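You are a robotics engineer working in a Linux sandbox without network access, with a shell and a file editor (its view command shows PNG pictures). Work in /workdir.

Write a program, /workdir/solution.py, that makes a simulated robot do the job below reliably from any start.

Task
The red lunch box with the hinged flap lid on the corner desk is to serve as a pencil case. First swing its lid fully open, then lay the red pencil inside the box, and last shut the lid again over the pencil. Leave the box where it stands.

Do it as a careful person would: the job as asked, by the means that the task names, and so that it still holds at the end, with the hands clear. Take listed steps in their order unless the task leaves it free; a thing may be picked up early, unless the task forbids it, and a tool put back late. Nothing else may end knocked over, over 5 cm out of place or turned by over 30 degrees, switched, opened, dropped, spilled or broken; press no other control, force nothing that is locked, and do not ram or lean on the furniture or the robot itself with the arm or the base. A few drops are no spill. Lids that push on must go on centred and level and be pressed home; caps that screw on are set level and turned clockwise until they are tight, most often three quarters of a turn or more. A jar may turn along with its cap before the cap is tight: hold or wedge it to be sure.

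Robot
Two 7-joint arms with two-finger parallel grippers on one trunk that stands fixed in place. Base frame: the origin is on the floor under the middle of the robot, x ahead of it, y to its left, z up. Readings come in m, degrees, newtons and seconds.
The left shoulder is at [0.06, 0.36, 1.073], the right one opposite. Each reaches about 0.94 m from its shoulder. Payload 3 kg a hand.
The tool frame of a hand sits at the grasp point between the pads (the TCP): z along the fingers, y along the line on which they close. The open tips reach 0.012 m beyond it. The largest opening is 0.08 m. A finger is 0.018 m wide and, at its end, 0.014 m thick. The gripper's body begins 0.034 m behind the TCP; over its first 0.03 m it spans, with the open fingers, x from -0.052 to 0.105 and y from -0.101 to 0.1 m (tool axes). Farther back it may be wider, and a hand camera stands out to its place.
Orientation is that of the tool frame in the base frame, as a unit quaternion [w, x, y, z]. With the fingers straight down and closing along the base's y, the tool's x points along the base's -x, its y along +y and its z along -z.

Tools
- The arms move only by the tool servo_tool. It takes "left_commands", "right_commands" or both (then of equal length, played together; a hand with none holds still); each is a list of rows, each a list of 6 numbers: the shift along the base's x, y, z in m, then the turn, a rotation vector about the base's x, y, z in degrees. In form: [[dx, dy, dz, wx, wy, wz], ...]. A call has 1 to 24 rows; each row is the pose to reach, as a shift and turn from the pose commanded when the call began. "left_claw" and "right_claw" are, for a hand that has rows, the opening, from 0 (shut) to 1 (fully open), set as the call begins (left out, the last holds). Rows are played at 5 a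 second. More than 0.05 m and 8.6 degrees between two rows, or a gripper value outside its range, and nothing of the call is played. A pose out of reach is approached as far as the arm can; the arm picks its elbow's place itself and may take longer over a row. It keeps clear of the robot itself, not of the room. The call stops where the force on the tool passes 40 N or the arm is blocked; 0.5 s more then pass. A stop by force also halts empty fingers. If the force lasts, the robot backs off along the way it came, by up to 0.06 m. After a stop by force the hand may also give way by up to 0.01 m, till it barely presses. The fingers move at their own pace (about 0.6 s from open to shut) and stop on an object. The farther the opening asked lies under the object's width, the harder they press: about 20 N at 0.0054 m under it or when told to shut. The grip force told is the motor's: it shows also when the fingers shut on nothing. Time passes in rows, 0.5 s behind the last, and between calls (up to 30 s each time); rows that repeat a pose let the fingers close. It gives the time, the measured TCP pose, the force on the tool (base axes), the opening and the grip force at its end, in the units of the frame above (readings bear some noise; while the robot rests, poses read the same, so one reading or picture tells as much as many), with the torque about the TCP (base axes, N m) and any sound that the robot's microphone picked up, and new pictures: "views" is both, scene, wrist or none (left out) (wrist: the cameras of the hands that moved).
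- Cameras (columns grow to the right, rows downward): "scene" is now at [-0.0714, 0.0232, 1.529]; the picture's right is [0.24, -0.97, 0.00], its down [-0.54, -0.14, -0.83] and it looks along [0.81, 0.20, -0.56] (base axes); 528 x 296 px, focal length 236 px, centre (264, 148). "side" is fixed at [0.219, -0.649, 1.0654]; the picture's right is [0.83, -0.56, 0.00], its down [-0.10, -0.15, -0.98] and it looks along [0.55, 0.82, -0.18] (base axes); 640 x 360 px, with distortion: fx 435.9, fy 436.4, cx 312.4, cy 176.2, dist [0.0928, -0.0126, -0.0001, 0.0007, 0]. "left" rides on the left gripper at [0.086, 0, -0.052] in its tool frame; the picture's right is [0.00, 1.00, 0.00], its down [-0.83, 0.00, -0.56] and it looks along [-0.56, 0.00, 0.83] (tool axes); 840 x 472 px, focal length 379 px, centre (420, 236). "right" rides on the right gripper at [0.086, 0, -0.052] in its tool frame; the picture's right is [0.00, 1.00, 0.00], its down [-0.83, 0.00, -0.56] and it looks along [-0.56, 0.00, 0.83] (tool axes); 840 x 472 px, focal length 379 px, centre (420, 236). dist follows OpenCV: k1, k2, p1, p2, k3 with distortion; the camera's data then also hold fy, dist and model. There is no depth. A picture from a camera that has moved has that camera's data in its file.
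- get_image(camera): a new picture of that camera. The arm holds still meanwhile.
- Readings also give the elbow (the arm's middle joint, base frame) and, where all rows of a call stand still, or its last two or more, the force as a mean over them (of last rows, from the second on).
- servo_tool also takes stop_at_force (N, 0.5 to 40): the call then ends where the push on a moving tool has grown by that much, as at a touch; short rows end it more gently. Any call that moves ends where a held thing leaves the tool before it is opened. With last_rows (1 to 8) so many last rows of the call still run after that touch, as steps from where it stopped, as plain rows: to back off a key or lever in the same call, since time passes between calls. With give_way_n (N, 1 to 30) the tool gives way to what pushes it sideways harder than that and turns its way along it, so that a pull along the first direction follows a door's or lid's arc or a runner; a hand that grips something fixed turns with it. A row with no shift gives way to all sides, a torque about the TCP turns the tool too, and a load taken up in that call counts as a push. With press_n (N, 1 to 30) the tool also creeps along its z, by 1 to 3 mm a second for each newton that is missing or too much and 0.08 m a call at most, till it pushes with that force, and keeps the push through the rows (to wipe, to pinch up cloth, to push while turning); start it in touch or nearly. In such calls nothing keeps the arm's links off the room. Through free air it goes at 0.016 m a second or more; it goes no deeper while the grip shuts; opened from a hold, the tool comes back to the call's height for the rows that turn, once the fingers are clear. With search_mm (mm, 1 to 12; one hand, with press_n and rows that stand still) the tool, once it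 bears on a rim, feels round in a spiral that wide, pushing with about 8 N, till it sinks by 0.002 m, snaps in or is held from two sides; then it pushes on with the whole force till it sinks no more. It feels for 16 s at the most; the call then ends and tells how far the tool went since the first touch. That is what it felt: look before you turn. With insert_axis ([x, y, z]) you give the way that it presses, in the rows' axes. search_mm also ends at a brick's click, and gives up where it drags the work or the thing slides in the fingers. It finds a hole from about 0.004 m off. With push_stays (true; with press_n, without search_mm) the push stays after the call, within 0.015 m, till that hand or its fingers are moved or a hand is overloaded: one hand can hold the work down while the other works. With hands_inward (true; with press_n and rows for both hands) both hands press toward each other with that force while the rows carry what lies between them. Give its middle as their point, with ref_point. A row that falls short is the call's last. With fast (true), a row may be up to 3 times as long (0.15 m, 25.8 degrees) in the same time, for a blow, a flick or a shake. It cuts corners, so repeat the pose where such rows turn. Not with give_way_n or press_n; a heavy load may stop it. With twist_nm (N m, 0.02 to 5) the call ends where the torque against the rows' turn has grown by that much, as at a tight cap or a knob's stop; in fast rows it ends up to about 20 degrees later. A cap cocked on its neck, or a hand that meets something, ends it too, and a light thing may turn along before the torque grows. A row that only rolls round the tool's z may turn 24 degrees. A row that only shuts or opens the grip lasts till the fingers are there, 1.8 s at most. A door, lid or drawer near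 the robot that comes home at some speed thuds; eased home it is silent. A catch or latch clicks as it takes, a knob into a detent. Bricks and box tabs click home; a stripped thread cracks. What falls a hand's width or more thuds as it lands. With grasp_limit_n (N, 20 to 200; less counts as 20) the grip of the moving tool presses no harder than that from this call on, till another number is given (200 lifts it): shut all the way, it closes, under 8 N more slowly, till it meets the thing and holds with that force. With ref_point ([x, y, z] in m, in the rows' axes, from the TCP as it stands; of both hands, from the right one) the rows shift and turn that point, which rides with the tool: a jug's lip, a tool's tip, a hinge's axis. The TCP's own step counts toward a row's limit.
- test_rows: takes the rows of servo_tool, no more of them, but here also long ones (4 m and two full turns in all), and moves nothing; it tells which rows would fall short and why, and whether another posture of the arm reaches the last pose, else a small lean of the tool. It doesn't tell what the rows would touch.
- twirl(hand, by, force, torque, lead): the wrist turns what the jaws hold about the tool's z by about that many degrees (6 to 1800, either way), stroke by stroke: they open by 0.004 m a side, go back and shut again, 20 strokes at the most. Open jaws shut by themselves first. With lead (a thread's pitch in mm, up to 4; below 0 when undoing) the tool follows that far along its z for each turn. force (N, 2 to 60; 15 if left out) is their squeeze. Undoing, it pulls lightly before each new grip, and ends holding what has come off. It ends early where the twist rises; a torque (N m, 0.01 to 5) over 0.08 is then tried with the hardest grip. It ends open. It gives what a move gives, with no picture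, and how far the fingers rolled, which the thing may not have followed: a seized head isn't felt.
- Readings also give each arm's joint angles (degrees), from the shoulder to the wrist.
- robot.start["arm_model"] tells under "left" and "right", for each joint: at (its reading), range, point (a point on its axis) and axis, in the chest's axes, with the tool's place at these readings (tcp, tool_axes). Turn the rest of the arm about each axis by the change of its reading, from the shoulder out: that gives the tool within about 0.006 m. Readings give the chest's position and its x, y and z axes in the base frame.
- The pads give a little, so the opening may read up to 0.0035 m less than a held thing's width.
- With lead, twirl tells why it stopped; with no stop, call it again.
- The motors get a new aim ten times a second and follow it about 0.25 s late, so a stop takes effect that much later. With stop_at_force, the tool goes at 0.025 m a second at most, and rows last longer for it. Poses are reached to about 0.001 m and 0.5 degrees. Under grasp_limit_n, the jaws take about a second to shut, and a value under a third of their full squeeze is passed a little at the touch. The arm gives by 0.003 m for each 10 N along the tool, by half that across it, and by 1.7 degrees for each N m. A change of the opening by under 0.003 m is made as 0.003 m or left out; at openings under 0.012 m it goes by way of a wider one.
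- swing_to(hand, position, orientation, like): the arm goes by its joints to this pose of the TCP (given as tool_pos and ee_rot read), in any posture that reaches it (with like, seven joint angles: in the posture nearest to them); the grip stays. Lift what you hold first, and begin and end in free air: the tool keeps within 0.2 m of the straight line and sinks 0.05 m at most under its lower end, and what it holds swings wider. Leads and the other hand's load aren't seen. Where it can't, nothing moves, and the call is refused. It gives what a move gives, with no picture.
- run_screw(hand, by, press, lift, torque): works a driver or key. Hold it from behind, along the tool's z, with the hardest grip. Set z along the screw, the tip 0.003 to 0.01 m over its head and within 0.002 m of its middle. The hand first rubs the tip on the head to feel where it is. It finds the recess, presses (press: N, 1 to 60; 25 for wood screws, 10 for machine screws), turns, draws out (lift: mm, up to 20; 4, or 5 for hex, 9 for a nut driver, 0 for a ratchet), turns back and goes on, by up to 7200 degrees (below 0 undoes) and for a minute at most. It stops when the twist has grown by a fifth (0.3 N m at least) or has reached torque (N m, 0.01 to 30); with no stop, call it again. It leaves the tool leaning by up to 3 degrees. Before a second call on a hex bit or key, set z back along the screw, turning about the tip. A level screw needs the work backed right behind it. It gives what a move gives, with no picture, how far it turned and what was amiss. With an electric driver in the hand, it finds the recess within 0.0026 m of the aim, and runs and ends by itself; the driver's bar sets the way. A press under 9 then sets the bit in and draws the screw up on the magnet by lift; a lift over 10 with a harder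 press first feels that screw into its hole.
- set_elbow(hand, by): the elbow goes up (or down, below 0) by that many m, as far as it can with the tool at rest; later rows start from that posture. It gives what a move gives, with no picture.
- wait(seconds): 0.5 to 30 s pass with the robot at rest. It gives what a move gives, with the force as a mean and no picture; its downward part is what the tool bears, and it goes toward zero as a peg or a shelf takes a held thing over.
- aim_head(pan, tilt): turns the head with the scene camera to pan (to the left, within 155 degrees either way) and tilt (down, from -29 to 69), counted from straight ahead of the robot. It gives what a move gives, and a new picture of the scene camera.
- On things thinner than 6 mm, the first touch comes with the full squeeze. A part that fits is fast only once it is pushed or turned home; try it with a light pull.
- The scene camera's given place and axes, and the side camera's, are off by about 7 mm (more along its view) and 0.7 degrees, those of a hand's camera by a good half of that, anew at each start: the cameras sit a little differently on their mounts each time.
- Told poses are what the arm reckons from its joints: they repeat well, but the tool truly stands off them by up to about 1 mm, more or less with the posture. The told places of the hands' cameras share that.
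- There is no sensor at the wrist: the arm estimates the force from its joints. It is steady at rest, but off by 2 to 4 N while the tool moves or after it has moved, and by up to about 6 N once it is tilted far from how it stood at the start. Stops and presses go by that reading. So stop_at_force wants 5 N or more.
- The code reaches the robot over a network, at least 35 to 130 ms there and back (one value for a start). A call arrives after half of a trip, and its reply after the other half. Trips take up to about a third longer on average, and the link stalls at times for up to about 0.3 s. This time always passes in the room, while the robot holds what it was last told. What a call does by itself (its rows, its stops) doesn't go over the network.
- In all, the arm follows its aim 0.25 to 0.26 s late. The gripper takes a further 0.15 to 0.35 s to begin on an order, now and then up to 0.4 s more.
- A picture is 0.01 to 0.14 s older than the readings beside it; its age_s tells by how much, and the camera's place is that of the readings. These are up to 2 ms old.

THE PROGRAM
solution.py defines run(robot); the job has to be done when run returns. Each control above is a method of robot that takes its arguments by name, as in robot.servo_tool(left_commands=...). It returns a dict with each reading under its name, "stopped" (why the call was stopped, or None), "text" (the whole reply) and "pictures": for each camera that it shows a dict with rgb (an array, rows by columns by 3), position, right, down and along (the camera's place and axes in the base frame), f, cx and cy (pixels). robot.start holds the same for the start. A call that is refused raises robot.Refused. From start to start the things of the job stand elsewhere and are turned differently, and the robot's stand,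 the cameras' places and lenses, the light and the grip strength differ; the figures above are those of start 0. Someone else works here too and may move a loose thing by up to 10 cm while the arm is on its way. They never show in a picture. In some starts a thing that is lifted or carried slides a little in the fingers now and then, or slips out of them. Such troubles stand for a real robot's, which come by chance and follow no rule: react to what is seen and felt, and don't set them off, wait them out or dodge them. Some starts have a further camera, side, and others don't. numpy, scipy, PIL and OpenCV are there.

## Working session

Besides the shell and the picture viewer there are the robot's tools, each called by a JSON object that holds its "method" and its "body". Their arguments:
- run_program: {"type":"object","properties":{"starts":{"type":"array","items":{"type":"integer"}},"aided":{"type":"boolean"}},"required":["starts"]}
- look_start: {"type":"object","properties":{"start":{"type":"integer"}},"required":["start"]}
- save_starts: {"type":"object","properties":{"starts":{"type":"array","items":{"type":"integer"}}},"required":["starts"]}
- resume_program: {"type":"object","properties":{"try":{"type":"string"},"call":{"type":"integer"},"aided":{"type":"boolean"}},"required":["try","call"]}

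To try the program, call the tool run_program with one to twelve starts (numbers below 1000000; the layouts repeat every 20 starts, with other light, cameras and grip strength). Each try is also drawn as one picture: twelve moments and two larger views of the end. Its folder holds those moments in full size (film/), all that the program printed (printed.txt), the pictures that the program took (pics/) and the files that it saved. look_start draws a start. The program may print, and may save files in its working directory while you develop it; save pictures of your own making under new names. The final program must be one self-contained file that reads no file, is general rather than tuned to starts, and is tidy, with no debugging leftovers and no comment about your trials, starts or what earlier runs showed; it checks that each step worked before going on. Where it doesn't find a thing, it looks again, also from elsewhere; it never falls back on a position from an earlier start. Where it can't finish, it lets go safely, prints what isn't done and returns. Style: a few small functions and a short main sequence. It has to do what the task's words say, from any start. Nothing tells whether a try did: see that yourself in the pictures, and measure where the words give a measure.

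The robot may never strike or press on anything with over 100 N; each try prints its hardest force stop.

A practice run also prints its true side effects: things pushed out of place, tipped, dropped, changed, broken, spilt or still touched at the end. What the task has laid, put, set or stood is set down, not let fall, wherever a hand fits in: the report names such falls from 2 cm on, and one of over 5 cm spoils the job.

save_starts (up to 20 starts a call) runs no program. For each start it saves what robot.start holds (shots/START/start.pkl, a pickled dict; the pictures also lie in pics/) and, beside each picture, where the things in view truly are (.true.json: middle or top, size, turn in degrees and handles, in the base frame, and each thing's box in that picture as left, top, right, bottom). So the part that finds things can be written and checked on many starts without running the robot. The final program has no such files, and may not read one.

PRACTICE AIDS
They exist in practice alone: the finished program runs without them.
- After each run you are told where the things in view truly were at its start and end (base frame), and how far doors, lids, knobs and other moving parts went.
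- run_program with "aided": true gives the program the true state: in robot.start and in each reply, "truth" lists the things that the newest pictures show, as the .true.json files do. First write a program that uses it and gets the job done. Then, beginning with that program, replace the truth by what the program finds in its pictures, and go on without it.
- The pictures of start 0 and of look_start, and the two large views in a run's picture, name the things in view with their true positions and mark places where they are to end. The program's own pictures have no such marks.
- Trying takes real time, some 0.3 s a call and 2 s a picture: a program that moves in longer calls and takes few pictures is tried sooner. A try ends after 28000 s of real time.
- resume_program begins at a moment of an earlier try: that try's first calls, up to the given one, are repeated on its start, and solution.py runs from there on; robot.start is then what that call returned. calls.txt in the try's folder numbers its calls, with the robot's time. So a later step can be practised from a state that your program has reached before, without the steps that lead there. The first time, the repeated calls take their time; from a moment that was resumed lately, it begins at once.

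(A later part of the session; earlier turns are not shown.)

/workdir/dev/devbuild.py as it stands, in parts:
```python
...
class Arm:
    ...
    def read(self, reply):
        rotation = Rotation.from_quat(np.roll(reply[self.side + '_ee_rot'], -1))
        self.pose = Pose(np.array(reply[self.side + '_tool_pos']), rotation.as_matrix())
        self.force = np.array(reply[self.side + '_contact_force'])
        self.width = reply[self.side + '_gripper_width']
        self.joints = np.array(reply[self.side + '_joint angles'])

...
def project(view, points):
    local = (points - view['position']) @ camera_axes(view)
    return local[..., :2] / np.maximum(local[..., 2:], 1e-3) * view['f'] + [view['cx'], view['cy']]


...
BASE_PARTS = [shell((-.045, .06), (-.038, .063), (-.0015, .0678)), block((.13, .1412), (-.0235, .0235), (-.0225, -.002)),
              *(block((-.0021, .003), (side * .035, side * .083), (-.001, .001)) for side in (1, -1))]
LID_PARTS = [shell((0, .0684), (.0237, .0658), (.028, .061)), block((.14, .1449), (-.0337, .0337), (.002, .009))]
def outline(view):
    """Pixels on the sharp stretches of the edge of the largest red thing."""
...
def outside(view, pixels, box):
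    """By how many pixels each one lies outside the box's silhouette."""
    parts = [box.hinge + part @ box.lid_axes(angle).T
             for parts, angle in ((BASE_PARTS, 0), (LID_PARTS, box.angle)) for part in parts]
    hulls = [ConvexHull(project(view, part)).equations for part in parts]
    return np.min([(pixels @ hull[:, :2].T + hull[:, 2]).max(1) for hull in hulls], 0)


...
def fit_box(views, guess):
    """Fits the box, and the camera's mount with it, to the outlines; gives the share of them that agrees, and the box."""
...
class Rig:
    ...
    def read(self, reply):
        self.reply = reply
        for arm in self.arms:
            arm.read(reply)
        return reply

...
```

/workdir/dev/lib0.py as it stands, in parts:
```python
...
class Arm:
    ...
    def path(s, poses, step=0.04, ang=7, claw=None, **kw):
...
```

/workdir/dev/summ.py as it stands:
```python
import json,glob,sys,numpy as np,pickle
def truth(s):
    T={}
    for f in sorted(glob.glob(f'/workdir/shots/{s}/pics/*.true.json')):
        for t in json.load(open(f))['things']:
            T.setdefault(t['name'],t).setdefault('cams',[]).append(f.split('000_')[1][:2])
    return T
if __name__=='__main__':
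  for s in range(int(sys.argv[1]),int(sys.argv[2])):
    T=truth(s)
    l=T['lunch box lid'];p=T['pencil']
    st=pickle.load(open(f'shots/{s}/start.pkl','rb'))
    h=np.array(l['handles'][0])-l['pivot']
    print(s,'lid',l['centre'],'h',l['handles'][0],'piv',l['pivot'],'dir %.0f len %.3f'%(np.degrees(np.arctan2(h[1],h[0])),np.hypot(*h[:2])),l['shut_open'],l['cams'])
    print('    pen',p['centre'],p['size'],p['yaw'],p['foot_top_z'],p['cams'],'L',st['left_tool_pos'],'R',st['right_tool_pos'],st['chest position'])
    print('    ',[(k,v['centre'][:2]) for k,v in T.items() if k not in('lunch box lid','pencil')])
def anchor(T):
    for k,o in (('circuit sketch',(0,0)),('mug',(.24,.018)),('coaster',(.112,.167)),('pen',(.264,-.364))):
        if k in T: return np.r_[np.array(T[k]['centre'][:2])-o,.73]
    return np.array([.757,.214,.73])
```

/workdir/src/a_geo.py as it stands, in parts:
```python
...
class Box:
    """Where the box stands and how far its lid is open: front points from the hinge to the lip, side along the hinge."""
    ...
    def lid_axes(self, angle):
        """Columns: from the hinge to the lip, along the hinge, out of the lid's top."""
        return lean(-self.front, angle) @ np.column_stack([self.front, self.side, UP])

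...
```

```bash
cd /workdir; sed -n 30,400p src/c_routes.py
```

```text
def fork_pose(box, angle, bearing, dip, aside, depth, overlap, inside, flip):
    """Jaws astride the lid's front edge, and the opening that leaves a little play.

    The hand is turned off the lid's middle line by bearing, off its plane by dip, and shifted along the edge by aside.
    The tips reach at least depth under the lip and overlap over the top; the lower one stands at most inside in the hollow.
    """
    radial, side, normal = box.lid_axes(angle).T
    bearing, (cos, sin) = np.radians(bearing), turn(UP, dip)[:2, 0]
    away = radial * np.cos(bearing) + side * np.sin(bearing)
    along, across, sideways = -cos * away - sin * normal, cos * normal - sin * away, np.cross(normal, away)
    lip, rim, top = (back / np.cos(bearing) * away + up * normal for back, up in ((0, .002), (-.0065, 0), (-.013, .03)))
    tips = max(lip @ along + depth, top @ along + overlap)
    lower = min(lip @ across, rim @ across, (inside + tips * sin) / cos) - .001
    upper = max(top @ across, (LID_THICK + tips * sin) / cos) + .007
    p = box.hinge + .1465 * radial + aside * side + (tips - .012) * along + (lower + upper) / 2 * across
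    return Pose(p - .009 * np.sign(bearing) * sideways, frame(along, flip * sideways)), upper - lower


def fork_route(box, swing, shutting, low, high, dip, flip):
    """Carries the lid between the open jaws; low and high are the bearings when it is ajar and when it is open.

    The box is light, so the fingers slide along the lid only where that does not drag it. A lid that sinks onto the
    lower finger has to land on the pad, for its rim would hook behind it.
    """
    bearings = np.interp(swing, (14, 82), (low, high))
    dips = np.interp(swing, (0, 26, 38, LID_OPEN), (38, 22, 21, dip))
    asides = np.interp(swing, (60, 94), (0, high * .0017))
    depths = np.interp(swing, (3, 26), (.0105, .016)) if shutting else np.interp(swing, (26, 48, 71), (.0105, .018, .022))
    overlaps = np.interp(swing, (75, 100), (.007 if shutting else .014, .014))
    stages = zip(swing, bearings, dips, asides, depths, overlaps)
    poses, widths = zip(*(fork_pose(box, *stage, .016 if shutting else .028, flip) for stage in stages))
    cost = abs(low) * 4e-4 + abs(high) * 3e-4 + max(-dip, 0) * 4e-4
    ends = [[-size * poses[i].R[:, 2] for size in (.025, .07)] for i in (0, -1)]
    if swing[0] == LID_AJAR and not shutting:
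        ends[0] = [.02 * box.front, .02 * box.front + .07 * UP]
    return lid_route(swing, poses, widths, ends, cost)


def pinch_route(box, swing, pitch, flip):
    """Carries the lid by the two ends of its lip, the hand turning with it."""
    outward = np.array([1., 0, 0])
    R = lean(outward, pitch) @ frame(-UP, flip * outward)
    corner = np.array([.141, 0, -.004 + .006 * np.sin(np.radians(pitch))])
    p = corner - R @ [-.009 * flip, 0, .012]
    poses = [Pose(box.hinge + axes @ p, axes @ R) for axes in map(box.lid_axes, swing)]
    ends = [.008 * box.front, .008 * box.front + .07 * UP], [.025 * UP, .07 * UP]
    return lid_route(swing, poses, [.05] * len(swing), ends, abs(pitch - 5) * 1e-4 - .015)


def lid_route(swing, poses, widths, ends, cost):
    """A swing of the lid; ends holds the shifts that take the hand clear of it at the low and at the high end."""
    before, after = ([shifted(poses[i], shift) for shift in ends[i]] for i in (0, -1))
    return Route([*before[::-1], *poses, *after], np.pad(swing, 2, 'edge'), cost, widths=widths)


def lid_routes(box, shutting):
    now = LID_AJAR if box.angle < 10 else LID_OPEN if box.angle > 100 else box.angle
    swing = np.linspace(*((LID_AJAR, now) if shutting else (now, LID_OPEN)), 10)
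    forks = product((-12, 0, 12), (-35, -18, 0, 18, 35), (-30 if shutting else -48, -22 if shutting else -32, -12, 5), (1, -1))
    routes = [fork_route(box, swing, shutting, *shape) for shape in forks]
    routes += [pinch_route(box, swing, *shape) for shape in product((0, 5, 15, 30, 45), (1, -1))]
    order = slice(None, None, -1 if shutting else 1)
    return [route._replace(poses=route.poses[order], angles=route.angles[order], widths=route.widths[order]) for route in routes]


def tip_down(point, R):
    """The pose in which the lowest edge of the fingers' tips lies at a point."""
    return Pose(point - R @ [.009 * np.clip(-20 * R[2, 0], -1, 1), 0, .012], R)


def press_routes(box):
    """The shut fingers come down on the lid behind its lip."""
    spot = box.hinge + .112 * box.front + LID_THICK * UP
    routes = []
    for yaw, slant in product((90, 180, 270), (12, 20, 30)):
        R = lean(-unit(spot * [1, 1, 0]), slant) @ frame(-UP, turn(UP, yaw) @ unit(spot * [1, 1, 0]))
        poses = [tip_down(spot + height * UP, R) for height in (.07, .014, -.003)]
        routes.append(Route(poses, (LID_AJAR, LID_AJAR, 0), slant * 4e-4))
    return routes


def pencil_pose(middle, way, tilt, roll=0):
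    """The grip on a pencil that points along way; the hand leans along it by tilt."""
    return tip_down(middle - .0025 * UP, turn(way, roll) @ lean(way, tilt) @ frame(-UP, way))


def carry_route(box, pencil, goal, tilt, askew, roll, cost):
    """Takes the pencil to a goal, over the open lid only where that is in the way. Jaws set askew turn it as they shut."""
    off_middle = 8e-4 * tilt * (not askew)
    first = pencil_pose(pencil.middle + off_middle * pencil.way, turn(UP, askew) @ pencil.way, tilt)
    last = pencil_pose(goal.middle + off_middle * goal.way, goal.way, tilt, roll)
    above = shifted(first, -.08 * first.R[:, 2])
    line = np.linspace(above.p, last.p, 9) * [1, 1, 0] + .88 * UP
    height = .82 if box.distance(line, LID_OPEN).min() > .095 else .96
    over = [Pose(np.r_[pose.p[:2], height], pose.R) for pose in (above, last)]
    poses = [above, first, between(first, above, .5), above, between(above, over[0], .5)]
    poses += [between(*over, share) for share in np.linspace(0, 1, 7)] + [between(over[1], last, .5), last]
    cost += (abs(tilt) + abs(roll)) * 2e-4 + abs(askew) * 2e-4 + np.linalg.norm(twist(first, last)) * 2e-5
    return Route(poses, [LID_OPEN] * len(poses), cost, widths=[.07 if askew else .045])


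def carry_routes(box, pencil, goals, rolls):
    """goals: the pencil's middle and direction there, and what speaks against that place."""
    grips = [(tilt, 0) for tilt in (-32, -16, 0, 16)] + list(product((-14, 0, 14), (-50, 50)))
    return [carry_route(box, Pencil(pencil.middle, flip * pencil.way), Pencil(middle, sign * way), *grip, roll, cost)
            for (middle, way, cost), flip, sign, grip, roll in product(goals, (1, -1), (1, -1), grips, rolls)]


def places_in_box(box):
    floor = box.middle + .009 * UP
    return [(floor + ahead * box.front + aside * box.side, turn(UP, skew) @ box.side, abs(skew) * 1e-4 + abs(aside) * .2)
            for ahead, aside, skew in ((.028, 0, 0), (.028, .012, 0), (.028, -.012, 0), (.012, 0, 30), (.012, 0, -30))]


def places_on_desk(box, corner):
    """Near the desk's front edge and clear of the lid, from where either hand can take the pencil on."""
    spots = np.array([[corner[0] + .09, box.middle[1] + apart, DESK + .0045] for apart in np.arange(.2, .36, .01)])
    spot = spots[np.argmax(box.distance(spots + .14 * UP, LID_OPEN) > .14)]
    return [(spot, np.array(way), .04) for way in ([1., 0, 0], [0, 1., 0])]


def view_routes(box, target, distance, yaws, pitch=0):
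    """Poses that show the target to a hand's camera: obliquely from the robot's side turned by a yaw, from above with pitch."""
    toward, routes = unit(target * [1, 1, 0]), []
    for yaw, slant in product(yaws, (0, 12, 24)):
        camera = turn(UP, yaw) @ -toward
        R = lean(-toward, slant) @ lean(-camera, pitch) @ frame(-UP, camera)
        p = target - R @ (CAMERA + distance * unit([-.66, 0, .75]))
        routes.append(Route([Pose(p, R)], [box.angle], slant * (3e-4 + pitch * 3e-5) + yaws.index(yaw) * .005))
    return routes


def slide_routes(box, goal):
    """The tips of the spread fingers rest on the lid, or on the floor of the open box, and take the box along."""
    back, height, width, slope = (0, .0725 + 4e-4 * box.angle, .08, box.angle) if box.angle < 10 else (.02, .002, .03, 0)
    spots = [place.middle - back * place.front + height * UP for place in (box, goal)]
    toward, routes = unit(box.middle * [1, 1, 0]), []
    for flip, yaw, slant in product((1, -1), (0, -30, 30), (15, 30)):
        R = lean(-box.front, slope) @ turn(UP, yaw) @ lean(-toward, slant) @ frame(-UP, flip * toward)
        first, last = tip_down(spots[0], R), tip_down(spots[1], turn(UP, box.offset(goal)[1]) @ R)
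        poses = [shifted(first, height * UP) for height in (.09, .014, 0)]
        poses += [shifted(last, height * UP) for height in (0, .014, .09)]
        routes.append(Route(poses, [box.angle] * 6, slant * 4e-4 + abs(yaw) * 1e-4, widths=[width]))
    return routes


def stands(home, box, shoulder):
    """The box in its own place, then ever farther from it: drawn toward the shoulder, shifted to the left, turned if shut."""
    toward = unit((shoulder - home.middle)[:2])
    changes = (0, 0, 0), (0, .025, 0), (.035, 0, 0), (.02, 0, 20), (.02, 0, -20), (.045, 0, 29), (.045, 0, -29)
    return [Box(*(home.pose[:2] + drawn * toward + [0, left]),
                home.pose[2] + turned if box.angle < 10 else box.pose[2], box.angle) for drawn, left, turned in changes]
```

```bash
cd /workdir; cat src/d_see.py src/e_move.py src/f_look.py
```

```text
# ---------------------------------------------------------------- seeing

def camera_axes(view):
    return np.column_stack([view['right'], view['down'], view['along']])


def project(view, points):
    local = (points - view['position']) @ camera_axes(view)
    return local[..., :2] / np.maximum(local[..., 2:], 1e-3) * view['f'] + [view['cx'], view['cy']]


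def sample(image, pixels):
    pixels = pixels.astype(np.float32)
    return cv2.remap(image, pixels[..., 0], pixels[..., 1], cv2.INTER_LINEAR)


def top_view(view, middle, half, height, cell):
    """The picture laid onto a level square, and the place of each of its cells."""
    steps = np.arange(-half, half, cell)
    x, y = np.meshgrid(middle[0] + steps, middle[1] + steps, indexing='ij')
    places = np.dstack([x, y, np.full_like(x, height)])
    return sample(view['rgb'], project(view, places)), places


def tinted(rgb, low, high, saturation):
    """Mask of the pixels whose hue lies between low and high degrees, red being 0."""
    hue, strength, value = cv2.split(cv2.cvtColor(rgb.astype(np.float32) / 255, cv2.COLOR_RGB2HSV))
    hue = (hue + 180) % 360 - 180
    return ((low < hue) & (hue < high) & (strength > saturation) & (value > .15)).astype(np.uint8)


def redness(rgb):
    """How red each pixel is, about nothing for wood, paper and greys, and the mask of the red things."""
    r, g, b = cv2.split(cv2.GaussianBlur(rgb.astype(np.float32), (0, 0), .8))
    red = r - 2 * g + b
    return red, ((red > .17 * (r + 25)) & (red > .5 * morph(red, cv2.MORPH_DILATE, 7))).astype(np.uint8)


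def morph(image, operation, size):
    return cv2.morphologyEx(image, operation, cv2.getStructuringElement(cv2.MORPH_ELLIPSE, (size, size)))


def patches(mask):
    count, labels = cv2.connectedComponents(mask)
    return [labels == i for i in range(1, count)]


def extent(points):
    """Middle, direction, length and breadth of a level patch."""
    axes = np.linalg.svd(points - points.mean(0), full_matrices=False)[2]
    low, high = np.percentile(points @ axes.T, (.5, 99.5), axis=0)
    return (low + high) / 2 @ axes, axes[0], *(high - low)[:2]


def spot_box(view):
    """Roughly where the box stands, from the head's picture; which long side has the lip is left open."""
    rgb, places = top_view(view, (.7, 0), .6, HINGE_Z, .004)
    patch = max(patches(morph(redness(rgb)[1], cv2.MORPH_OPEN, 9)), key=np.sum, default=None)
    if patch is not None:
        middle, way, length, breadth = extent(places[patch])
        if .18 < length < .33 and .11 < breadth < .26:
            return Box(*middle[:2], np.degrees(np.arctan2(way[1], way[0])) + 90)


def spot_desk_corner(view, inside, half):
    """The near left corner of the wooden top around a point."""
    rgb, places = top_view(view, inside, half, DESK, .004)
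    around = np.linalg.norm(places - inside, axis=2) < half / 3
    strength = cv2.cvtColor(rgb, cv2.COLOR_RGB2HSV)[..., 1][around & (tinted(rgb, 18, 48, .3) > 0)] / 255
    if len(strength) > 100:
        wood = morph(tinted(rgb, 18, 48, .75 * np.median(strength)), cv2.MORPH_OPEN, 7)
        top = max(patches(wood), key=lambda patch: (patch & around).sum(), default=around)
        points = places[top & (places[..., 0] < inside[0] + .03)]
        left = np.percentile(points[:, 1], 99.5)
        return np.array([points[points[:, 1] > left - .015, 0].min(), left, DESK])


def shell(*rings):
    """Corner points of a part of the box; each ring gives a height over the hinge and the half width there."""
    arc = np.array([turn(UP, angle)[:2, 0] for angle in np.linspace(0, 90, 5)]) * CORNER - CORNER
    return np.array([[HINGE_BACK + sx * (half + x), sy * (half + .0357 + y), z]
                     for (z, half), (x, y), sx, sy in product(rings, arc, (1, -1), (1, -1))])


def block(*ranges):
    return np.array(list(product(*ranges)))


# The convex parts of the box, in the axes of Box.lid_axes: base, flap and knuckles; lid and lip.
BASE_PARTS = [shell((-.045, .06), (-.038, .063), (-.0015, .0678)), block((.13, .1412), (-.0235, .0235), (-.0225, -.002)),
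              *(block((-.0021, .003), (side * .035, side * .083), (-.001, .001)) for side in (1, -1))]
LID_PARTS = [shell((0, .0684), (.0237, .0658), (.028, .061)), block((.14, .1449), (-.0337, .0337), (.002, .009))]


def outline(view):
    """Pixels on the sharp stretches of the edge of the largest red thing."""
    red, mask = redness(view['rgb'])
    mask = morph(morph(mask, cv2.MORPH_CLOSE, 5), cv2.MORPH_OPEN, 9)
    contours = cv2.findContours(mask, cv2.RETR_EXTERNAL, cv2.CHAIN_APPROX_NONE)[0]
    edge = max(contours, key=cv2.contourArea, default=np.zeros((0, 1, 2), int))[::3, 0]
    return edge[morph(red, cv2.MORPH_GRADIENT, 5)[edge[:, 1], edge[:, 0]] > 25]


def outside(view, pixels, box):
    """By how many pixels each one lies outside the box's silhouette."""
    parts = [box.hinge + part @ box.lid_axes(angle).T
             for parts, angle in ((BASE_PARTS, 0), (LID_PARTS, box.angle)) for part in parts]
    hulls = [ConvexHull(project(view, part)).equations for part in parts]
    return np.min([(pixels @ hull[:, :2].T + hull[:, 2]).max(1) for hull in hulls], 0)


def remounted(view, error):
    """The view with its camera shifted and turned on its mount, in units of the usual error."""
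    axes = camera_axes(view)
    right, down, along = (axes @ Rotation.from_rotvec(error[3:] * .4, degrees=True).as_matrix()).T
    return dict(view, position=view['position'] + axes @ error[:3] * .003, right=right, down=down, along=along)


def fit_box(views, guess):
    """Fits the box, and the camera's mount with it, to the outlines; gives the share of them that agrees, and the box."""
    edges = [outline(view) for view in views]

    def misses(x, slack):
        off = np.concatenate([outside(remounted(view, x[4:10]), edge, Box(*x[:4])) for view, edge in zip(views, edges)])
        return np.r_[x[4:], .3 * slack * np.arctan((off + .5 + .5 * x[10]) / slack)]

    x = np.r_[guess.pose, guess.angle, np.zeros(7)]
    for slack in (30, 5, 1):
        fit = least_squares(misses, x, x_scale=[.001, .001] + [1] * 9, max_nfev=25, ftol=1e-4, args=(slack,))
        x = fit.x
    return np.sum(abs(fit.fun[7:]) < .3) / max(len(fit.fun) - 7, 300), Box(*x[:4])


def spot_pencil(view, near):
    """The pencil on the desk: a straight, thin, red thing of its length."""
    rgb, places = top_view(view, near, .3, DESK + .004, .001)
    mask = redness(rgb)[1] & tinted(rgb, -25, 12, .3)
    thin = morph(mask & ~morph(morph(mask, cv2.MORPH_OPEN, 17), cv2.MORPH_DILATE, 7), cv2.MORPH_OPEN, 3)
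    for patch in patches(thin):
        if patch.sum() > 400:
            middle, way, length, breadth = extent(places[patch])
            if .1 < length < .14 and breadth < .014:
                return Pencil(middle, way)


def pencil_on_floor(view, box):
    """Whether the pencil's pale point and dark end show, the right distance apart, on the red floor of the box."""
    rgb, places = top_view(view, box.middle, .13, DESK + .008, .001)
    floor = block_distance((places - box.middle) @ box.lid_axes(0), np.array([.063, .098, 1]), CORNER) < 0
    red = redness(rgb)[0]
    around = morph(red, cv2.MORPH_CLOSE, 21)
    holes = (red < .55 * around) & (around > .5 * np.median(red[floor])) & floor
    spots = [patch for patch in patches(holes.astype(np.uint8)) if 8 < patch.sum() < 250]
    return any(.118 < np.linalg.norm(places[point].mean(0) - places[end].mean(0)) < .14
               and rgb[point].mean() > 1.5 * rgb[end].mean() for point, end in product(spots, spots))


# ---------------------------------------------------------------- moving

class Rig:
    """The robot with its two arms, and what it has seen: the desk's corner, the box at first (home) and now."""

    def __init__(self, robot):
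        self.robot = robot
        self.arms = Arm(robot.start, 'left'), Arm(robot.start, 'right')
        self.corner = self.home = self.box = self.views = None
        self.reply, self.setbacks, self.pulls, self.pencil_taken = robot.start, 0, 0, False

    def other(self, arm):
        return self.arms[arm is self.arms[0]]

    def read(self, reply):
        self.reply = reply
        for arm in self.arms:
            arm.read(reply)
        return reply

    def look(self, camera):
        keep(self, camera, self.robot.get_image(camera=camera)); return self.kept  #DEV
        return self.robot.get_image(camera=camera)['pictures'][camera]

    def move(self, paths, step=.03, claw=None, **options):
        """Leads each arm through its poses; False where a force or the arm's reach ended the move."""
        rows = {arm: [arm.aim] for arm in paths}
        for goals in zip(*paths.values()):
            legs = [(rows[arm][-1], goal) for arm, goal in zip(paths, goals)]
            span = max(max(np.linalg.norm(b.p - a.p), np.linalg.norm(twist(a, b)) * .004) for a, b in legs)
            count = int(span / step) + 1
            for arm, (a, b) in zip(paths, legs):
                rows[arm] += [between(a, b, (i + 1) / count) for i in range(count)]
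        for first in range(1, len(rows[arm]), 24):
            for arm in paths:
                part = rows[arm][first:first + 24]
                options[arm.side + '_commands'] = [[*(pose.p - arm.aim.p), *twist(arm.aim, pose)] for pose in part]
                if claw is not None:
                    options[arm.side + '_claw'] = min(claw / .08, 1)
                arm.aim = part[-1]
            reply = self.read(self.robot.servo_tool(**options))
            if reply['stopped'] or 'out of reach' in reply['text']:
                log('   !!', reply['stopped'], [l for l in reply['text'].split('\n') if 'reach' in l])  #DEV
                for arm in self.arms if reply['stopped'] else paths:
                    arm.aim = arm.pose
                return False
        return True

    def lead(self, arm, poses, **options):
        if not self.move({arm: poses}, **options):
            raise Failed(f'the {arm.side} hand was stopped on its way')

    def settle(self, arm, width):
        """Sets the jaws in free air and counts later moves from where the hand has come to rest."""
        self.grip(arm, width)
        log('   off', np.round((arm.pose.p - arm.aim.p) * 1e3, 1), np.round(twist(arm.aim, arm.pose), 1))  #DEV
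        arm.aim = arm.pose

    def grip(self, arm, width, **options):
        self.move({arm: [arm.aim] * 4}, claw=width, **options)

    def plan(self, arms, routes, box, other_joints=None, prefer=0, refused=()):
        """The best plan for one of the arms, the other standing where it is or in the given posture."""
        plans = []
        for arm in arms:
            other = self.other(arm)
            balls = other.balls(np.array([other.joints if other_joints is None else other_joints]))[0]
            shunned = [plan.postures[0] for plan in refused if plan.arm is arm]
            plans.append(arm.plan(routes, box, self.corner, balls, prefer, shunned))
        return max(plans, key=lambda plan: plan.score)

    def swing(self, plan):
        """Goes by the joints to the first pose of a plan; False if the robot finds no way there."""
        arm, first = plan.arm, plan.route.poses[0]
        try:
            reply = self.read(self.robot.swing_to(
                hand=arm.side, position=first.p.tolist(), like=plan.postures[0].tolist(),
                orientation=np.roll(Rotation.from_matrix(first.R).as_quat(), 1).tolist()))
        except self.robot.Refused as refusal:
            log('   refused', str(refusal)[:400], arm.joints, np.round(plan.postures[0]), self.other(arm).joints)  #DEV
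            return False
        arm.aim = arm.pose
        if reply['stopped']:
            raise Failed(f'the {arm.side} arm was stopped on its way')
        return True

    def can_follow(self, arm, route):
        rows = [[*(pose.p - arm.aim.p), *twist(arm.aim, pose)] for pose in route.poses]
        text = self.robot.test_rows(**{arm.side + '_commands': rows})['text']
        if 'fall short' in text: log('   test', text[:200])  #DEV
        return 'fall short' not in text

    def set_out(self, arms, routes, prefer=0):
        """Brings one of the arms to the start of the best route that it can follow."""
        refused = []
        for _ in range(8):
            plan = self.plan(arms, routes, self.box, prefer=prefer, refused=refused)
            log('  plan', plan.arm.side, round(plan.room, 3), round(plan.route.cost, 4))  #DEV
            if plan.room < -.02:
                break
            if not self.swing(plan):
                refused.append(plan)
            elif self.can_follow(plan.arm, plan.route):
                return plan.arm, plan.route
            else:
                routes = [route for route in routes if route is not plan.route] or routes
        raise Failed('no hand finds a way there')


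def park(rig, arm):
    spots = [np.array([x, np.sign(arm.points[0, 1]) * y, 1.02]) for x, y in ((.36, .3), (.33, .2))]
    if min(np.linalg.norm(arm.pose.p - spot) for spot in spots) > .01:
        turns = [frame(-UP, turn(UP, yaw) @ [-1, 0, 0]) for yaw in (0, 90)]
        rig.set_out([arm], [Route([Pose(*pose)], [rig.box.angle]) for pose in product(spots, turns)])


def let_go(rig):
    """Sets down a pencil that is still held, and draws the hands back from the things on the desk."""
    for arm in rig.arms:
        if arm.pose.p[2] < 1 and arm.pose.p[0] > .4:
            holding = .004 < arm.width < .011
            if holding:
                rig.move({arm: [Pose(np.r_[arm.aim.p[:2], DESK + .014], arm.aim.R)]}, step=.01, stop_at_force=6)
            rig.grip(arm, .02 if holding else .08 * (arm.width > .004))
            back = shifted(arm.aim, -.04 * arm.aim.R[:, 2])
            rig.move({arm: [back, shifted(back, .05 * UP)]}, step=.01)


# ---------------------------------------------------------------- looking

def look_at(rig, arm, target, distance, yaws, pitch=0):
    rig.set_out([arm], view_routes(rig.box, target, distance, yaws, pitch))
    if arm.width < .07:
        rig.grip(arm, .08)
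    return rig.look(arm.side)


def survey(rig):
    """Looks at the box from three sides and measures where it stands and how far its lid is open."""
    for arm in (rig.arms[1], rig.arms[1], rig.arms[0], rig.arms[1]):
        park(rig, rig.other(arm))
        last, low = rig.box, rig.box.angle < 10
        target, distance = (last.middle + .04 * UP, .3) if low else (last.middle + .08 * UP, .38)
        try:
            rig.views = [look_at(rig, arm, target, distance, yaws) for yaws in ((-80, -60, -40), (0,), (80, 60, 40))]
        except Failed:
            continue
        guesses = product((0,) if rig.home else (0, 180), (0,) if low else (0, 60, LID_OPEN))
        fits = [fit_box(rig.views, Box(*(last.pose + [0, 0, half]), angle)) for half, angle in guesses]
        share, box = max(fits, key=lambda fit: fit[0])
        log('  survey', np.round([f[0] for f in fits], 2), np.round(np.r_[box.pose * [1e3, 1e3, 1], box.angle], 1), error(rig, box))  #DEV
        if share > .4:
            rig.box = box
        if share > .65 and last.offset(box)[0] < .05 and low == (box.angle < 10):
            return park(rig, arm)
    raise Failed('the box is not seen clearly')


def find_box(rig):
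    """Spreads the arms, spots the box and the desk with the head's camera, and takes a close look at both."""
    rig.move({arm: [Pose(np.array([.28, .56 * np.sign(arm.points[0, 1]), 1.12]), arm.aim.R)] for arm in rig.arms}, step=.04)
    for pan, tilt in ((0, 45), (-25, 50), (25, 50), (0, 30)):
        view = rig.read(rig.robot.aim_head(pan=pan, tilt=tilt))['pictures']['scene']
        rig.box = spot_box(view)
        rig.corner = rig.box and spot_desk_corner(view, rig.box.middle, .9)
        if rig.corner is not None:
            break
    else:
        raise Failed('the box is not found')
    inside = rig.corner + [.07, -.12, 0]
    corner = spot_desk_corner(look_at(rig, rig.arms[0], inside, .36, (-90, -45, 0), 25), inside, .25)
    log('corner', np.round(rig.corner, 3), corner)  #DEV
    if corner is not None and np.linalg.norm(corner - rig.corner) < .08:
        rig.corner = corner
    survey(rig)
    rig.home = rig.box


def find_pencil(rig):
    for aside, ahead, arm in ((.25, .17, 0), (.15, .1, 0), (.4, .2, 0), (.12, .3, 0), (-.12, .12, 1)):
        arm, target = rig.arms[arm], np.array([rig.corner[0] + ahead, rig.box.middle[1] + aside, DESK])
        try:
            pencil = spot_pencil(look_at(rig, arm, target, .38, (180, -135, 135, -90, 90), 30), target)
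        except Failed:
            continue
        finally:
            park(rig, arm)
        if pencil:
            return pencil
    raise Failed('the pencil is not found')


def check_box(rig, arm):
    """A last look before a hand closes in on the box. Where someone has moved it, that is its place from now on."""
    view, last = rig.look(arm.side), rig.box
    log('  check', np.round(np.percentile(np.r_[-999, outside(view, outline(view), rig.box)], (50, 90, 100))))  #DEV
    if np.sum(outside(view, outline(view), last) > 50) > 25:
        survey(rig)
        rig.home = Box(*(rig.home.pose + rig.box.pose - last.pose), rig.home.angle)
        raise Failed('the box has been moved')
```

```bash
cd /workdir; cat src/g_catch.py src/z_dev.py; cat dev/off.py | tail -60; cat dev/mk.sh; sed -n 150,260p runs/133_start70010/calls.txt | cut -c1-170
```

```text
# ---------------------------------------------------------------- the catch

def plan_opening(rig, box):
    """Which hand lifts the lip and how, and at which end of the box the other hand holds against it.

    A hand that is too stretched to tip back may pull twice without, before the box is moved for it.
    """
    choices, leans = [], [(2, -3), (8, 0)] + [(8, 8)] * (rig.pulls < 2)
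    for arm, end, pitches, flip in product(rig.arms, (box.side, -box.side), leans, (1, -1)):
        if end[0] < .6 and end[1] * np.sign(arm.points[0, 1]) < .75:
            hook = rig.plan([arm], [hook_route(box, end, pitches, flip)], box, prefer=.05)
            if hook.room > -.03:
                brace = rig.plan([rig.other(arm)], brace_routes(box, end), box, hook.postures[-1])
                choices.append((min(hook.room + .005, brace.room, .012) - .0007 * (pitches[1] + 3) + .001 * flip, end, hook))
    log('  opening', sorted((round(c[0] * 1e3), c[2].arm.side[0]) for c in choices)[::-1][:3])  #DEV
    return max(choices, key=lambda choice: choice[0], default=(-1, None, None))


def strain_catch(rig, box, end, lifter, holder, tipped, idle):
    """Clamps the box between the hands and draws base and lip apart, ever harder, till the lip's pull is gone."""
    seat, lowest, most, lifted = lifter.aim, holder.pose.p[2] - .014, 0, 0
    out = []  #DEV
    for k in range(12):
        hold, pull = holder.force - idle[holder], lifter.force - idle[lifter]
        before, lifted, most = lifted, lifter.pose.p[2] - seat.p[2], max(most, -pull[2])
        out.append(f'{hold @ end:.0f},{hold[2]:.0f}/{-pull[2]:.0f}/{lifted * 1e3:.0f}/{state(rig)[0][0]}')  #DEV
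        if lifter.width < .052 or lifted > .005 and (lifted - before > .0037 or -pull[2] < .3 * most):
            break
        clamp = (hold - pull) * [.5, .5, 0]
        wanted = min(9 * (k + 1), 28, clamp @ end + 37 - max(np.linalg.norm(arm.force) for arm in rig.arms))
        push = np.clip((wanted * (end - .15 * box.front) - clamp) * 5e-4, -.004, .004)
        sink = np.clip((.8 * wanted * min(k / 3, 1) - hold[2]) * 4e-4, -.002, min(.003, holder.pose.p[2] - lowest))
        rise = np.clip(.001 + .0009 * k - lifted, -.002, .003)
        drag = .0006 * (k > 3) * box.front
        tip = Rotation.from_rotvec(twist(lifter.pose, between(seat, tipped, min(k / 4, 1))) * [1, 1, 0], degrees=True)
        goals = {holder: [shifted(holder.aim, drag - push - sink * UP)],
                 lifter: [Pose(lifter.aim.p + drag + push + rise * UP, tip.as_matrix() @ lifter.aim.R)]}
        if not rig.move(goals, step=.0012) and k:
            break
    log('   ', *out, lifter.width, state(rig))  #DEV


def free_catch(rig):
    box = rig.box
    score, end, hook = plan_opening(rig, box)
    if score < -.025:
        raise Failed('the lip is out of reach')
    lifter, hook = rig.set_out([hook.arm], [hook.route], prefer=.05)
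    check_box(rig, lifter)
    rig.lead(lifter, hook.poses[1:2], step=.02, claw=.08)
    rig.settle(lifter, .08)
    rig.lead(lifter, hook.poses[2:3], step=.004)
    rig.grip(lifter, .05, grasp_limit_n=60)
    if lifter.width < .054:
        raise Failed('the lip is not between the fingers')
    holder, brace = rig.set_out([rig.other(lifter)], brace_routes(box, end))
    log('   seat', np.round((lifter.pose.p - hook.poses[2].p) * 1e3, 1), np.round(twist(hook.poses[2], lifter.pose), 1), lifter.width, state(rig))  #DEV
    rig.lead(holder, brace.poses[1:2], step=.02, claw=0)
    rig.settle(holder, 0)
    idle = {arm: arm.force for arm in rig.arms}
    rig.move({holder: brace.poses[2:]}, step=.004)
    strain_catch(rig, box, end, lifter, holder, hook.poses[3], idle)
    rig.pulls += 1
    rig.move({holder: [shifted(holder.pose, .015 * end)], lifter: [lifter.pose]}, step=.003)
    rig.move({holder: [shifted(holder.aim, .02 * end + .005 * UP), brace.poses[0]]})
    rest = shifted(hook.poses[2], .006 * UP)
    rig.move({lifter: [rest]}, step=.004)
    rig.grip(lifter, .08)
    rig.move({lifter: [shifted(rest, .02 * box.front), hook.poses[0]]}, step=.02)
    park(rig, holder)


import pickle
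DATA = []
def log(*a):
    print(*a, file=open('log.txt', 'a'))
def thing(rig, name):
    return next((t for t in rig.reply.get('truth', []) if t['name'] == name), None)
def state(rig):
    l, b = thing(rig, 'lunch box lid'), thing(rig, 'lunch box')
    snd = [x[:60] for x in rig.reply.get('text', '').split('\n') if 'click' in x or 'thud' in x]
    return ((l['now'], l['pivot']) if l else ('',), b and (b['yaw'], b.get('tilt', '')), *snd)
def true_box(rig):
    l = thing(rig, 'lunch box lid')
    if not l: return None
    ax = np.array(l['axis']); n = unit(np.cross(UP, ax) * [1, 1, 0])
    if l['now'] < 60: n = unit(n + unit((np.array(l['handles'][0]) - l['pivot']) * [1, 1, 0]))
    return Box(*(np.array(l['pivot']) + HINGE_BACK * n)[:2], np.degrees(np.arctan2(n[1], n[0])), l['now'])
def error(rig, b):
    t = true_box(rig)
    return np.round(np.r_[(b.middle - t.middle) @ t.lid_axes(0)[:, :2] * 1e3, t.offset(b)[1], b.angle - t.angle], 1) if t else ''
def stage(rig, arm, box):
    t = true_box(rig)
    return f'{arm.width * 1e3:.0f}/' + (f'{t.angle:.0f}/' + ','.join(f'{v:.0f}' for v in (t.middle - box.middle) @ box.lid_axes(0)[:, :2] * 1e3) if t else f'{np.linalg.norm(arm.force):.0f}N') + '*' * len(state(rig)[2:])
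def keep(rig, cam, r):
    rig.kept = r['pictures'][cam]
    if 'truth' in r: rig.reply = dict(rig.reply, truth=r['truth'])
    v = dict(rig.kept); v['rgb'] = cv2.imencode('.jpg', v['rgb'], [cv2.IMWRITE_JPEG_QUALITY, 98, cv2.IMWRITE_JPEG_SAMPLING_FACTOR, cv2.IMWRITE_JPEG_SAMPLING_FACTOR_444])[1]
    DATA.append(dict(cam=cam, view=v, truth=r.get('truth'), box=np.r_[rig.box.pose, rig.box.angle])); pickle.dump(DATA, open('data.pkl', 'wb'))
np.set_printoptions(suppress=True, linewidth=200)
def pen(rig):
    p = thing(rig, 'pencil'); return p and (p['centre'], p['yaw'], p.get('tilt'))
import sys,pickle,time,types; sys.path.insert(0,'/workdir/dev')
from summ import truth,anchor
exec(open('/workdir/dev/devbuild.py').read()); exec(open('/workdir/dev/diag.py').read())
def log(*a): pass
def setup(s):
    st=pickle.load(open(f'/workdir/shots/{s}/start.pkl','rb')); T=truth(s); rig=Rig(types.SimpleNamespace(start=st)); rig.reply=dict(truth=list(T.values()))
    rig.box=rig.home=true_box(rig); rig.corner=anchor(T)+[-.112,.379,0]
    for a,y in zip(rig.arms,(.3,-.3)):
        a.joints=a.inverse(a.zero[None],Pose(np.array([.36,y,1.02]),frame(-UP,np.array([-1.,0,0]))),30)[0][0]
    return rig,T
def rooms(rig,b):
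    o=rig.plan(rig.arms,lid_routes(Box(*b.pose,0),False),b); c=rig.plan(rig.arms,lid_routes(Box(*b.pose,105),True),b)
    return f'{plan_opening(rig,b)[0]*1e3:.0f}/{o.room*1e3:.0f}/{c.room*1e3:.0f}'+(f'{c.arm.side[0]}{c.route.cost:.4f}'.replace(' ','') if c.room>-.02 else '')
from multiprocessing import Pool
#!/bin/bash
cd /workdir; cat src/[a-z]_*.py > dev/devbuild.py; python3 -m py_compile dev/devbuild.py
150 278.4 s swing_to
151 278.5 s test_rows
152 278.6 s get_image
153 281.8 s swing_to
154 281.9 s test_rows
155 282.0 s get_image
156 285.0 s swing_to
157 285.1 s test_rows
158 285.2 s get_image
159 291.0 s swing_to
160 291.1 s test_rows
161 296.3 s swing_to
162 296.4 s test_rows
163 296.5 s get_image
164 299.1 s swing_to
165 299.2 s test_rows
166 299.3 s get_image
167 302.5 s swing_to
168 302.6 s test_rows
169 302.7 s get_image
170 308.8 s swing_to
171 308.9 s test_rows
172 314.1 s swing_to
173 314.2 s test_rows
174 315.6 s servo_tool
175 315.7 s get_image
176 322.8 s swing_to
177 322.8 s test_rows
178 322.9 s get_image
179 326.1 s swing_to
180 326.2 s test_rows
181 326.3 s get_image
182 329.3 s swing_to
183 329.4 s test_rows
184 329.5 s get_image
185 335.5 s swing_to
186 335.6 s test_rows
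187 340.7 s swing_to
188 340.8 s test_rows
189 340.9 s get_image
190 343.6 s swing_to
191 343.7 s test_rows
192 343.8 s get_image
193 346.8 s swing_to
194 346.9 s test_rows
195 347.0 s get_image
196 352.9 s swing_to
197 352.9 s test_rows
198 358.2 s swing_to
199 358.3 s test_rows
200 359.7 s servo_tool
201 359.8 s get_image
202 366.7 s swing_to
203 366.8 s test_rows
204 366.9 s get_image
205 370.0 s swing_to
206 370.1 s test_rows
207 370.2 s get_image
208 373.2 s swing_to
209 373.3 s test_rows
210 373.4 s get_image
211 379.9 s swing_to
212 380.0 s test_rows
213 385.2 s swing_to
214 385.3 s test_rows
215 385.4 s get_image
216 388.0 s swing_to
217 388.1 s test_rows
218 388.2 s get_image
219 391.4 s swing_to
220 391.5 s test_rows
221 391.6 s get_image
222 398.2 s swing_to
223 398.3 s test_rows
224 403.7 s swing_to
225 403.8 s test_rows
226 405.2 s servo_tool
227 405.3 s get_image
228 412.2 s swing_to
229 412.3 s test_rows
230 412.4 s get_image
231 415.6 s swing_to
232 415.7 s test_rows
233 415.8 s get_image
234 418.8 s swing_to
235 418.9 s test_rows
236 418.9 s get_image
237 425.1 s swing_to
238 425.2 s test_rows
239 430.3 s swing_to
240 430.4 s test_rows
241 430.5 s get_image
242 433.2 s swing_to
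243 433.3 s test_rows
244 433.4 s get_image
245 436.4 s swing_to
246 436.5 s test_rows
247 436.6 s get_image
248 443.0 s swing_to
249 443.0 s test_rows
250 448.3 s swing_to
251 448.4 s test_rows
252 449.8 s servo_tool
253 449.9 s get_image
254 456.8 s swing_to
255 456.9 s test_rows
256 457.1 s get_image
257 460.2 s swing_to
258 460.3 s test_rows
259 460.6 s get_image
260 463.6 s swing_to
```

```bash
cd /workdir; ls runs/133_start70010/pics/17*; cat > /tmp/c.py <<'E'
import sys,json,glob; sys.path.insert(0,'/workdir/dev')
exec(open('/workdir/dev/off.py').read())
from PIL import Image
def load(f):
    v=json.load(open(f+'.json')); 
    return v
print(load('/workdir/runs/133_start70010/pics/175_right') if glob.glob('/workdir/runs/133_start70010/pics/175_right*') else load('/workdir/runs/133_start70010/pics/149_right'))
E
bash dev/mk.sh; python3 /tmp/c.py
```

```text
runs/133_start70010/pics/171_right.json
runs/133_start70010/pics/171_right.png
runs/133_start70010/pics/178_right.json
runs/133_start70010/pics/178_right.png
{'position': [0.6541, -0.3093, 0.895], 'right': [-0.7137, 0.7004, 0.0008], 'down': [-0.4853, -0.4955, 0.7203], 'along': [0.5049, 0.5137, 0.6936], 'f': 379.3, 'cx': 420.0, 'cy': 236.0, 'age_s': 0.023}
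```

```bash
cd /workdir; cat > /tmp/c.py <<'E'
import sys,json,glob; sys.path.insert(0,'/workdir/dev')
exec(open('/workdir/dev/off.py').read())
from PIL import Image
def load(f):
    v=json.load(open(f+'.json')); v={k:np.array(x) if isinstance(x,list) else x for k,x in v.items()}; v['rgb']=np.array(Image.open(f+'.png').convert('RGB')); return v
d='/workdir/runs/133_start70010/pics/'
views=[load(d+n+'_right') for n in ('165','168','171')]
fits=[fit_box(views,Box(.761,-.2,46,a)) for a in (0,60,105)]
for s,b in fits: print(s,b.pose,b.angle)
b=max(fits,key=lambda f:f[0])[1]
v=load(d+'149_right'); e=outline(v); o=outside(v,e,b); print(len(e),(o>50).sum())
im=v['rgb'].copy()
for p,x in zip(e,o): cv2.circle(im,tuple(int(k) for k in p),2,(0,255,0) if x<50 else (0,0,255),-1)
for parts,angle in ((BASE_PARTS,0),(LID_PARTS,b.angle)):
    for part in parts:
        px=project(v,b.hinge+part@b.lid_axes(angle).T); h=ConvexHull(px); cv2.polylines(im,[px[h.vertices].astype(np.int32)],True,(255,255,0),1)
Image.fromarray(np.vstack([v['rgb'],im])).save('/tmp/o.png')
E
python3 /tmp/c.py
```

```text
0.12340425531914893 [ 0.72878353 -0.24425881 45.74740036] 23.55040309949242
0.9333333333333333 [ 0.76099074 -0.20015281 45.55144081] 104.77428841281302
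0.9333333333333333 [ 0.76099074 -0.20015281 45.55143822] 104.77428703954638
186 133
```

View /tmp/o.png

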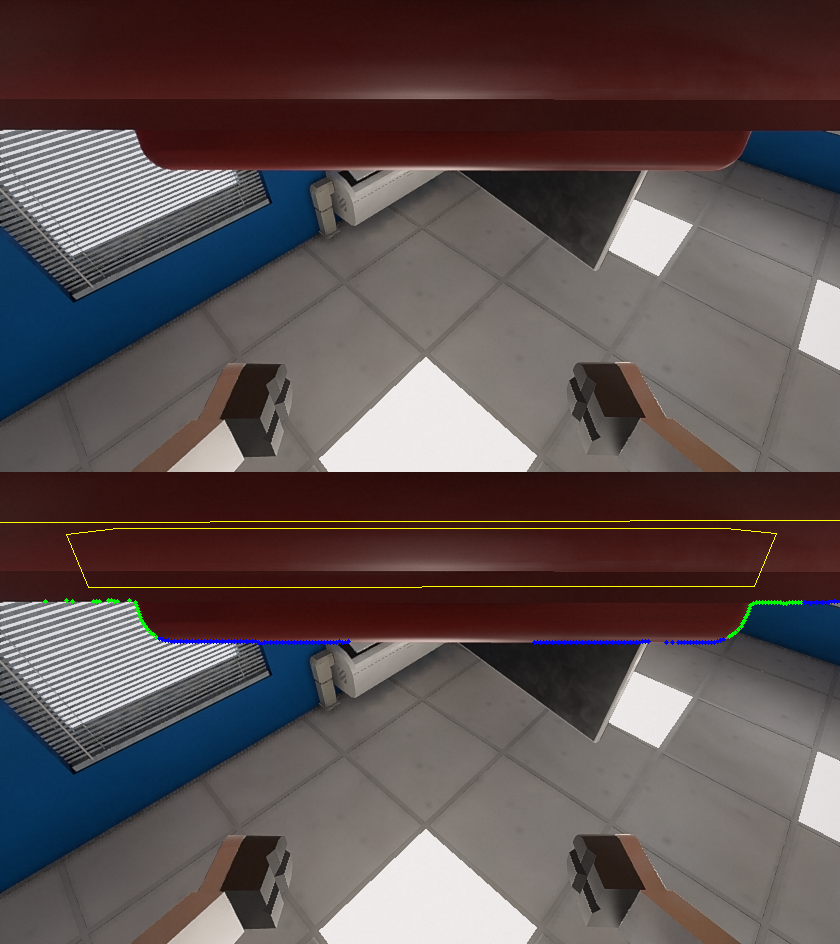

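```bash
cd /workdir; awk '{printf "%s:%s:%s  ", $1,$2,$4; if (NR%8==0) print ""}' runs/133_start77017/calls.txt; echo; ls runs/133_start77017/pics | grep png | tr '\n' ' '; cat runs/133_start77017/printed.txt; ls shots | tr '\n' ' '
```

```text
1:3.2:servo_tool  2:4.4:aim_head  3:7.0:swing_to  4:7.1:test_rows  5:7.1:get_image  6:10.1:swing_to  7:10.1:test_rows  8:14.6:swing_to  
9:14.6:test_rows  10:14.7:get_image  11:17.7:swing_to  12:17.7:test_rows  13:17.8:get_image  14:20.8:swing_to  15:20.8:test_rows  16:20.9:get_image  
17:26.2:swing_to  18:26.3:test_rows  19:44.1:swing_to  20:44.2:test_rows  21:45.5:servo_tool  22:47.0:servo_tool  23:48.6:servo_tool  24:50.1:servo_tool  
25:51.9:servo_tool  26:58.1:swing_to  27:58.1:test_rows  28:58.2:get_image  29:61.1:swing_to  30:61.1:test_rows  31:61.2:get_image  32:64.1:swing_to  
33:64.2:test_rows  34:64.2:get_image  35:68.6:swing_to  36:68.6:test_rows  37:87.5:swing_to  38:87.5:test_rows  39:88.9:servo_tool  40:90.2:servo_tool  
41:91.8:servo_tool  42:93.8:servo_tool  43:95.5:servo_tool  44:98.1:swing_to  45:98.1:test_rows  46:98.2:get_image  47:101.1:swing_to  48:101.1:test_rows  
49:101.2:get_image  50:104.1:swing_to  51:104.2:test_rows  52:104.2:get_image  53:108.5:swing_to  54:108.6:test_rows  55:119.0:swing_to  56:119.1:test_rows  
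57:119.1:get_image  58:120.5:servo_tool  59:121.8:servo_tool  60:123.2:servo_tool  61:125.1:servo_tool  62:129.0:swing_to  63:129.0:test_rows  64:130.4:servo_tool  
65:131.7:servo_tool  66:133.4:servo_tool  67:134.6:servo_tool  68:136.7:servo_tool  69:139.5:servo_tool  70:141.7:servo_tool  71:144.0:servo_tool  72:145.1:servo_tool  
73:147.5:servo_tool  74:149.0:servo_tool  75:151.4:servo_tool  76:153.9:servo_tool  77:155.5:servo_tool  78:160.1:swing_to  79:160.1:test_rows  80:164.5:swing_to  
81:164.6:test_rows  82:169.0:swing_to  83:169.1:test_rows  84:171.2:servo_tool  85:171.3:get_image  86:174.2:swing_to  87:174.3:test_rows  88:174.3:get_image  
89:177.2:swing_to  90:177.3:test_rows  91:177.3:get_image  92:181.8:swing_to  93:181.8:test_rows  94:192.3:swing_to  95:192.4:test_rows  96:193.7:servo_tool  
97:193.8:get_image  98:195.4:servo_tool  99:196.7:servo_tool  100:198.1:servo_tool  101:200.6:servo_tool  102:202.0:servo_tool  103:203.3:servo_tool  104:205.2:servo_tool  
105:206.6:servo_tool  106:207.9:servo_tool  107:209.4:servo_tool  108:211.0:servo_tool  109:212.6:servo_tool  110:214.4:servo_tool  111:216.5:servo_tool  112:218.7:servo_tool  
113:222.7:swing_to  114:222.8:test_rows  115:226.9:swing_to  116:226.9:test_rows  117:227.0:get_image  118:229.4:swing_to  119:229.4:test_rows  120:229.5:get_image  
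121:232.6:swing_to  122:232.6:test_rows  123:232.7:get_image  124:239.4:swing_to  125:239.4:test_rows  126:243.3:swing_to  127:243.3:test_rows  128:243.4:get_image  
129:247.2:swing_to  130:247.2:test_rows  131:262.8:swing_to  132:262.9:test_rows  133:265.4:servo_tool  134:265.5:get_image  135:266.9:servo_tool  136:269.4:servo_tool  
137:270.6:servo_tool  138:273.5:servo_tool  139:279.2:servo_tool  140:280.6:servo_tool  141:281.5:servo_tool  142:282.9:servo_tool  143:284.4:servo_tool  144:286.2:servo_tool  
145:291.0:swing_to  146:291.0:test_rows  147:295.3:swing_to  148:295.4:test_rows  149:295.4:get_image  150:297.9:swing_to  151:297.9:test_rows  152:298.0:get_image  
153:301.0:swing_to  154:301.0:test_rows  155:301.1:get_image  156:308.0:swing_to  157:308.0:test_rows  158:315.8:swing_to  159:315.8:test_rows  160:318.0:servo_tool  
161:319.5:servo_tool  162:321.0:servo_tool  163:322.6:servo_tool  164:324.3:servo_tool  165:331.4:swing_to  166:331.4:test_rows  167:333.4:servo_tool  168:333.4:get_image  
169:335.4:swing_to  170:335.4:test_rows  171:335.5:get_image  172:338.5:swing_to  173:338.6:test_rows  174:338.6:get_image  175:345.3:swing_to  176:345.3:test_rows  
177:357.1:swing_to  178:357.1:test_rows  179:357.2:get_image  180:359.6:swing_to  181:359.7:test_rows  182:359.7:get_image  183:362.8:swing_to  184:362.8:test_rows  
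185:362.9:get_image  186:369.7:swing_to  187:369.8:test_rows  188:383.2:swing_to  189:383.3:test_rows  190:383.3:get_image  191:385.8:swing_to  192:385.8:test_rows  
193:385.9:get_image  194:389.0:swing_to  195:389.1:test_rows  196:389.1:get_image  197:396.1:swing_to  198:396.1:test_rows  199:409.6:swing_to  200:409.7:test_rows  
201:409.8:get_image  202:412.2:swing_to  203:412.3:test_rows  204:412.3:get_image  205:415.5:swing_to  206:415.5:test_rows  207:415.6:get_image  208:422.7:swing_to  
209:422.8:test_rows  210:436.0:swing_to  211:436.1:test_rows  212:436.1:get_image  213:438.6:swing_to  214:438.6:test_rows  215:438.7:get_image  216:441.8:swing_to  
217:441.9:test_rows  218:441.9:get_image  219:449.0:swing_to  220:449.0:test_rows  221:462.2:swing_to  222:462.2:test_rows  223:462.3:get_image  224:464.8:swing_to  
225:464.8:test_rows  226:464.9:get_image  227:468.0:swing_to  228:468.1:test_rows  229:468.1:get_image  230:475.2:swing_to  231:475.2:test_rows  232:488.4:swing_to  
233:488.5:test_rows  234:488.5:get_image  235:491.0:swing_to  236:491.1:test_rows  237:491.1:get_image  238:494.3:swing_to  239:494.3:test_rows  240:494.4:get_image  
241:501.3:swing_to  242:501.4:test_rows  243:514.9:swing_to  244:515.0:test_rows  245:515.0:get_image  246:517.5:swing_to  247:517.6:test_rows  248:517.6:get_image  
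249:520.8:swing_to  250:520.8:test_rows  251:520.9:get_image  252:527.5:swing_to  253:527.6:test_rows  254:540.7:swing_to  255:540.8:test_rows  256:540.8:get_image  
257:543.3:swing_to  258:543.4:test_rows  259:543.4:get_image  260:546.5:swing_to  261:546.6:test_rows  262:546.7:get_image  263:553.2:swing_to  264:553.3:test_rows  

000_left.png 000_right.png 000_scene.png 000_side.png 002_scene.png 005_left.png 011_right.png 015_right.png 018_right.png 034_right.png 037_right.png 041_right.png 055_right.png 059_right.png 062_right.png 069_left.png 102_right.png 106_right.png 109_right.png 116_left.png 139_right.png 142_right.png 145_right.png 151_left.png 158_left.png 176_right.png 179_right.png 182_right.png 199_right.png 202_right.png 205_right.png 211_right.png 214_right.png 217_right.png 224_right.png 227_right.png 230_right.png 236_right.png 239_right.png 242_right.png 248_right.png 251_right.png 254_right.png 260_right.png 263_right.png 266_right.png 272_right.png 275_right.png 278_right.png 285_right.png 288_right.png 291_right.png 296_right.png 300_right.png 303_right.png Once more: no hand finds a way there.
Once more: no hand finds a way there.
Once more: no hand finds a way there.
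Once more: no hand finds a way there.
Once more: no hand finds a way there.
Once more: no hand finds a way there.
Once more: no hand finds a way there.
Once more: no hand finds a way there.
Not done: shutting the lid, leaving the box in its place (9 attempts have failed).
0 1 10 11 12 13 14 15 16 17 18 19 2 3 4 5 6 7 8 9 
```

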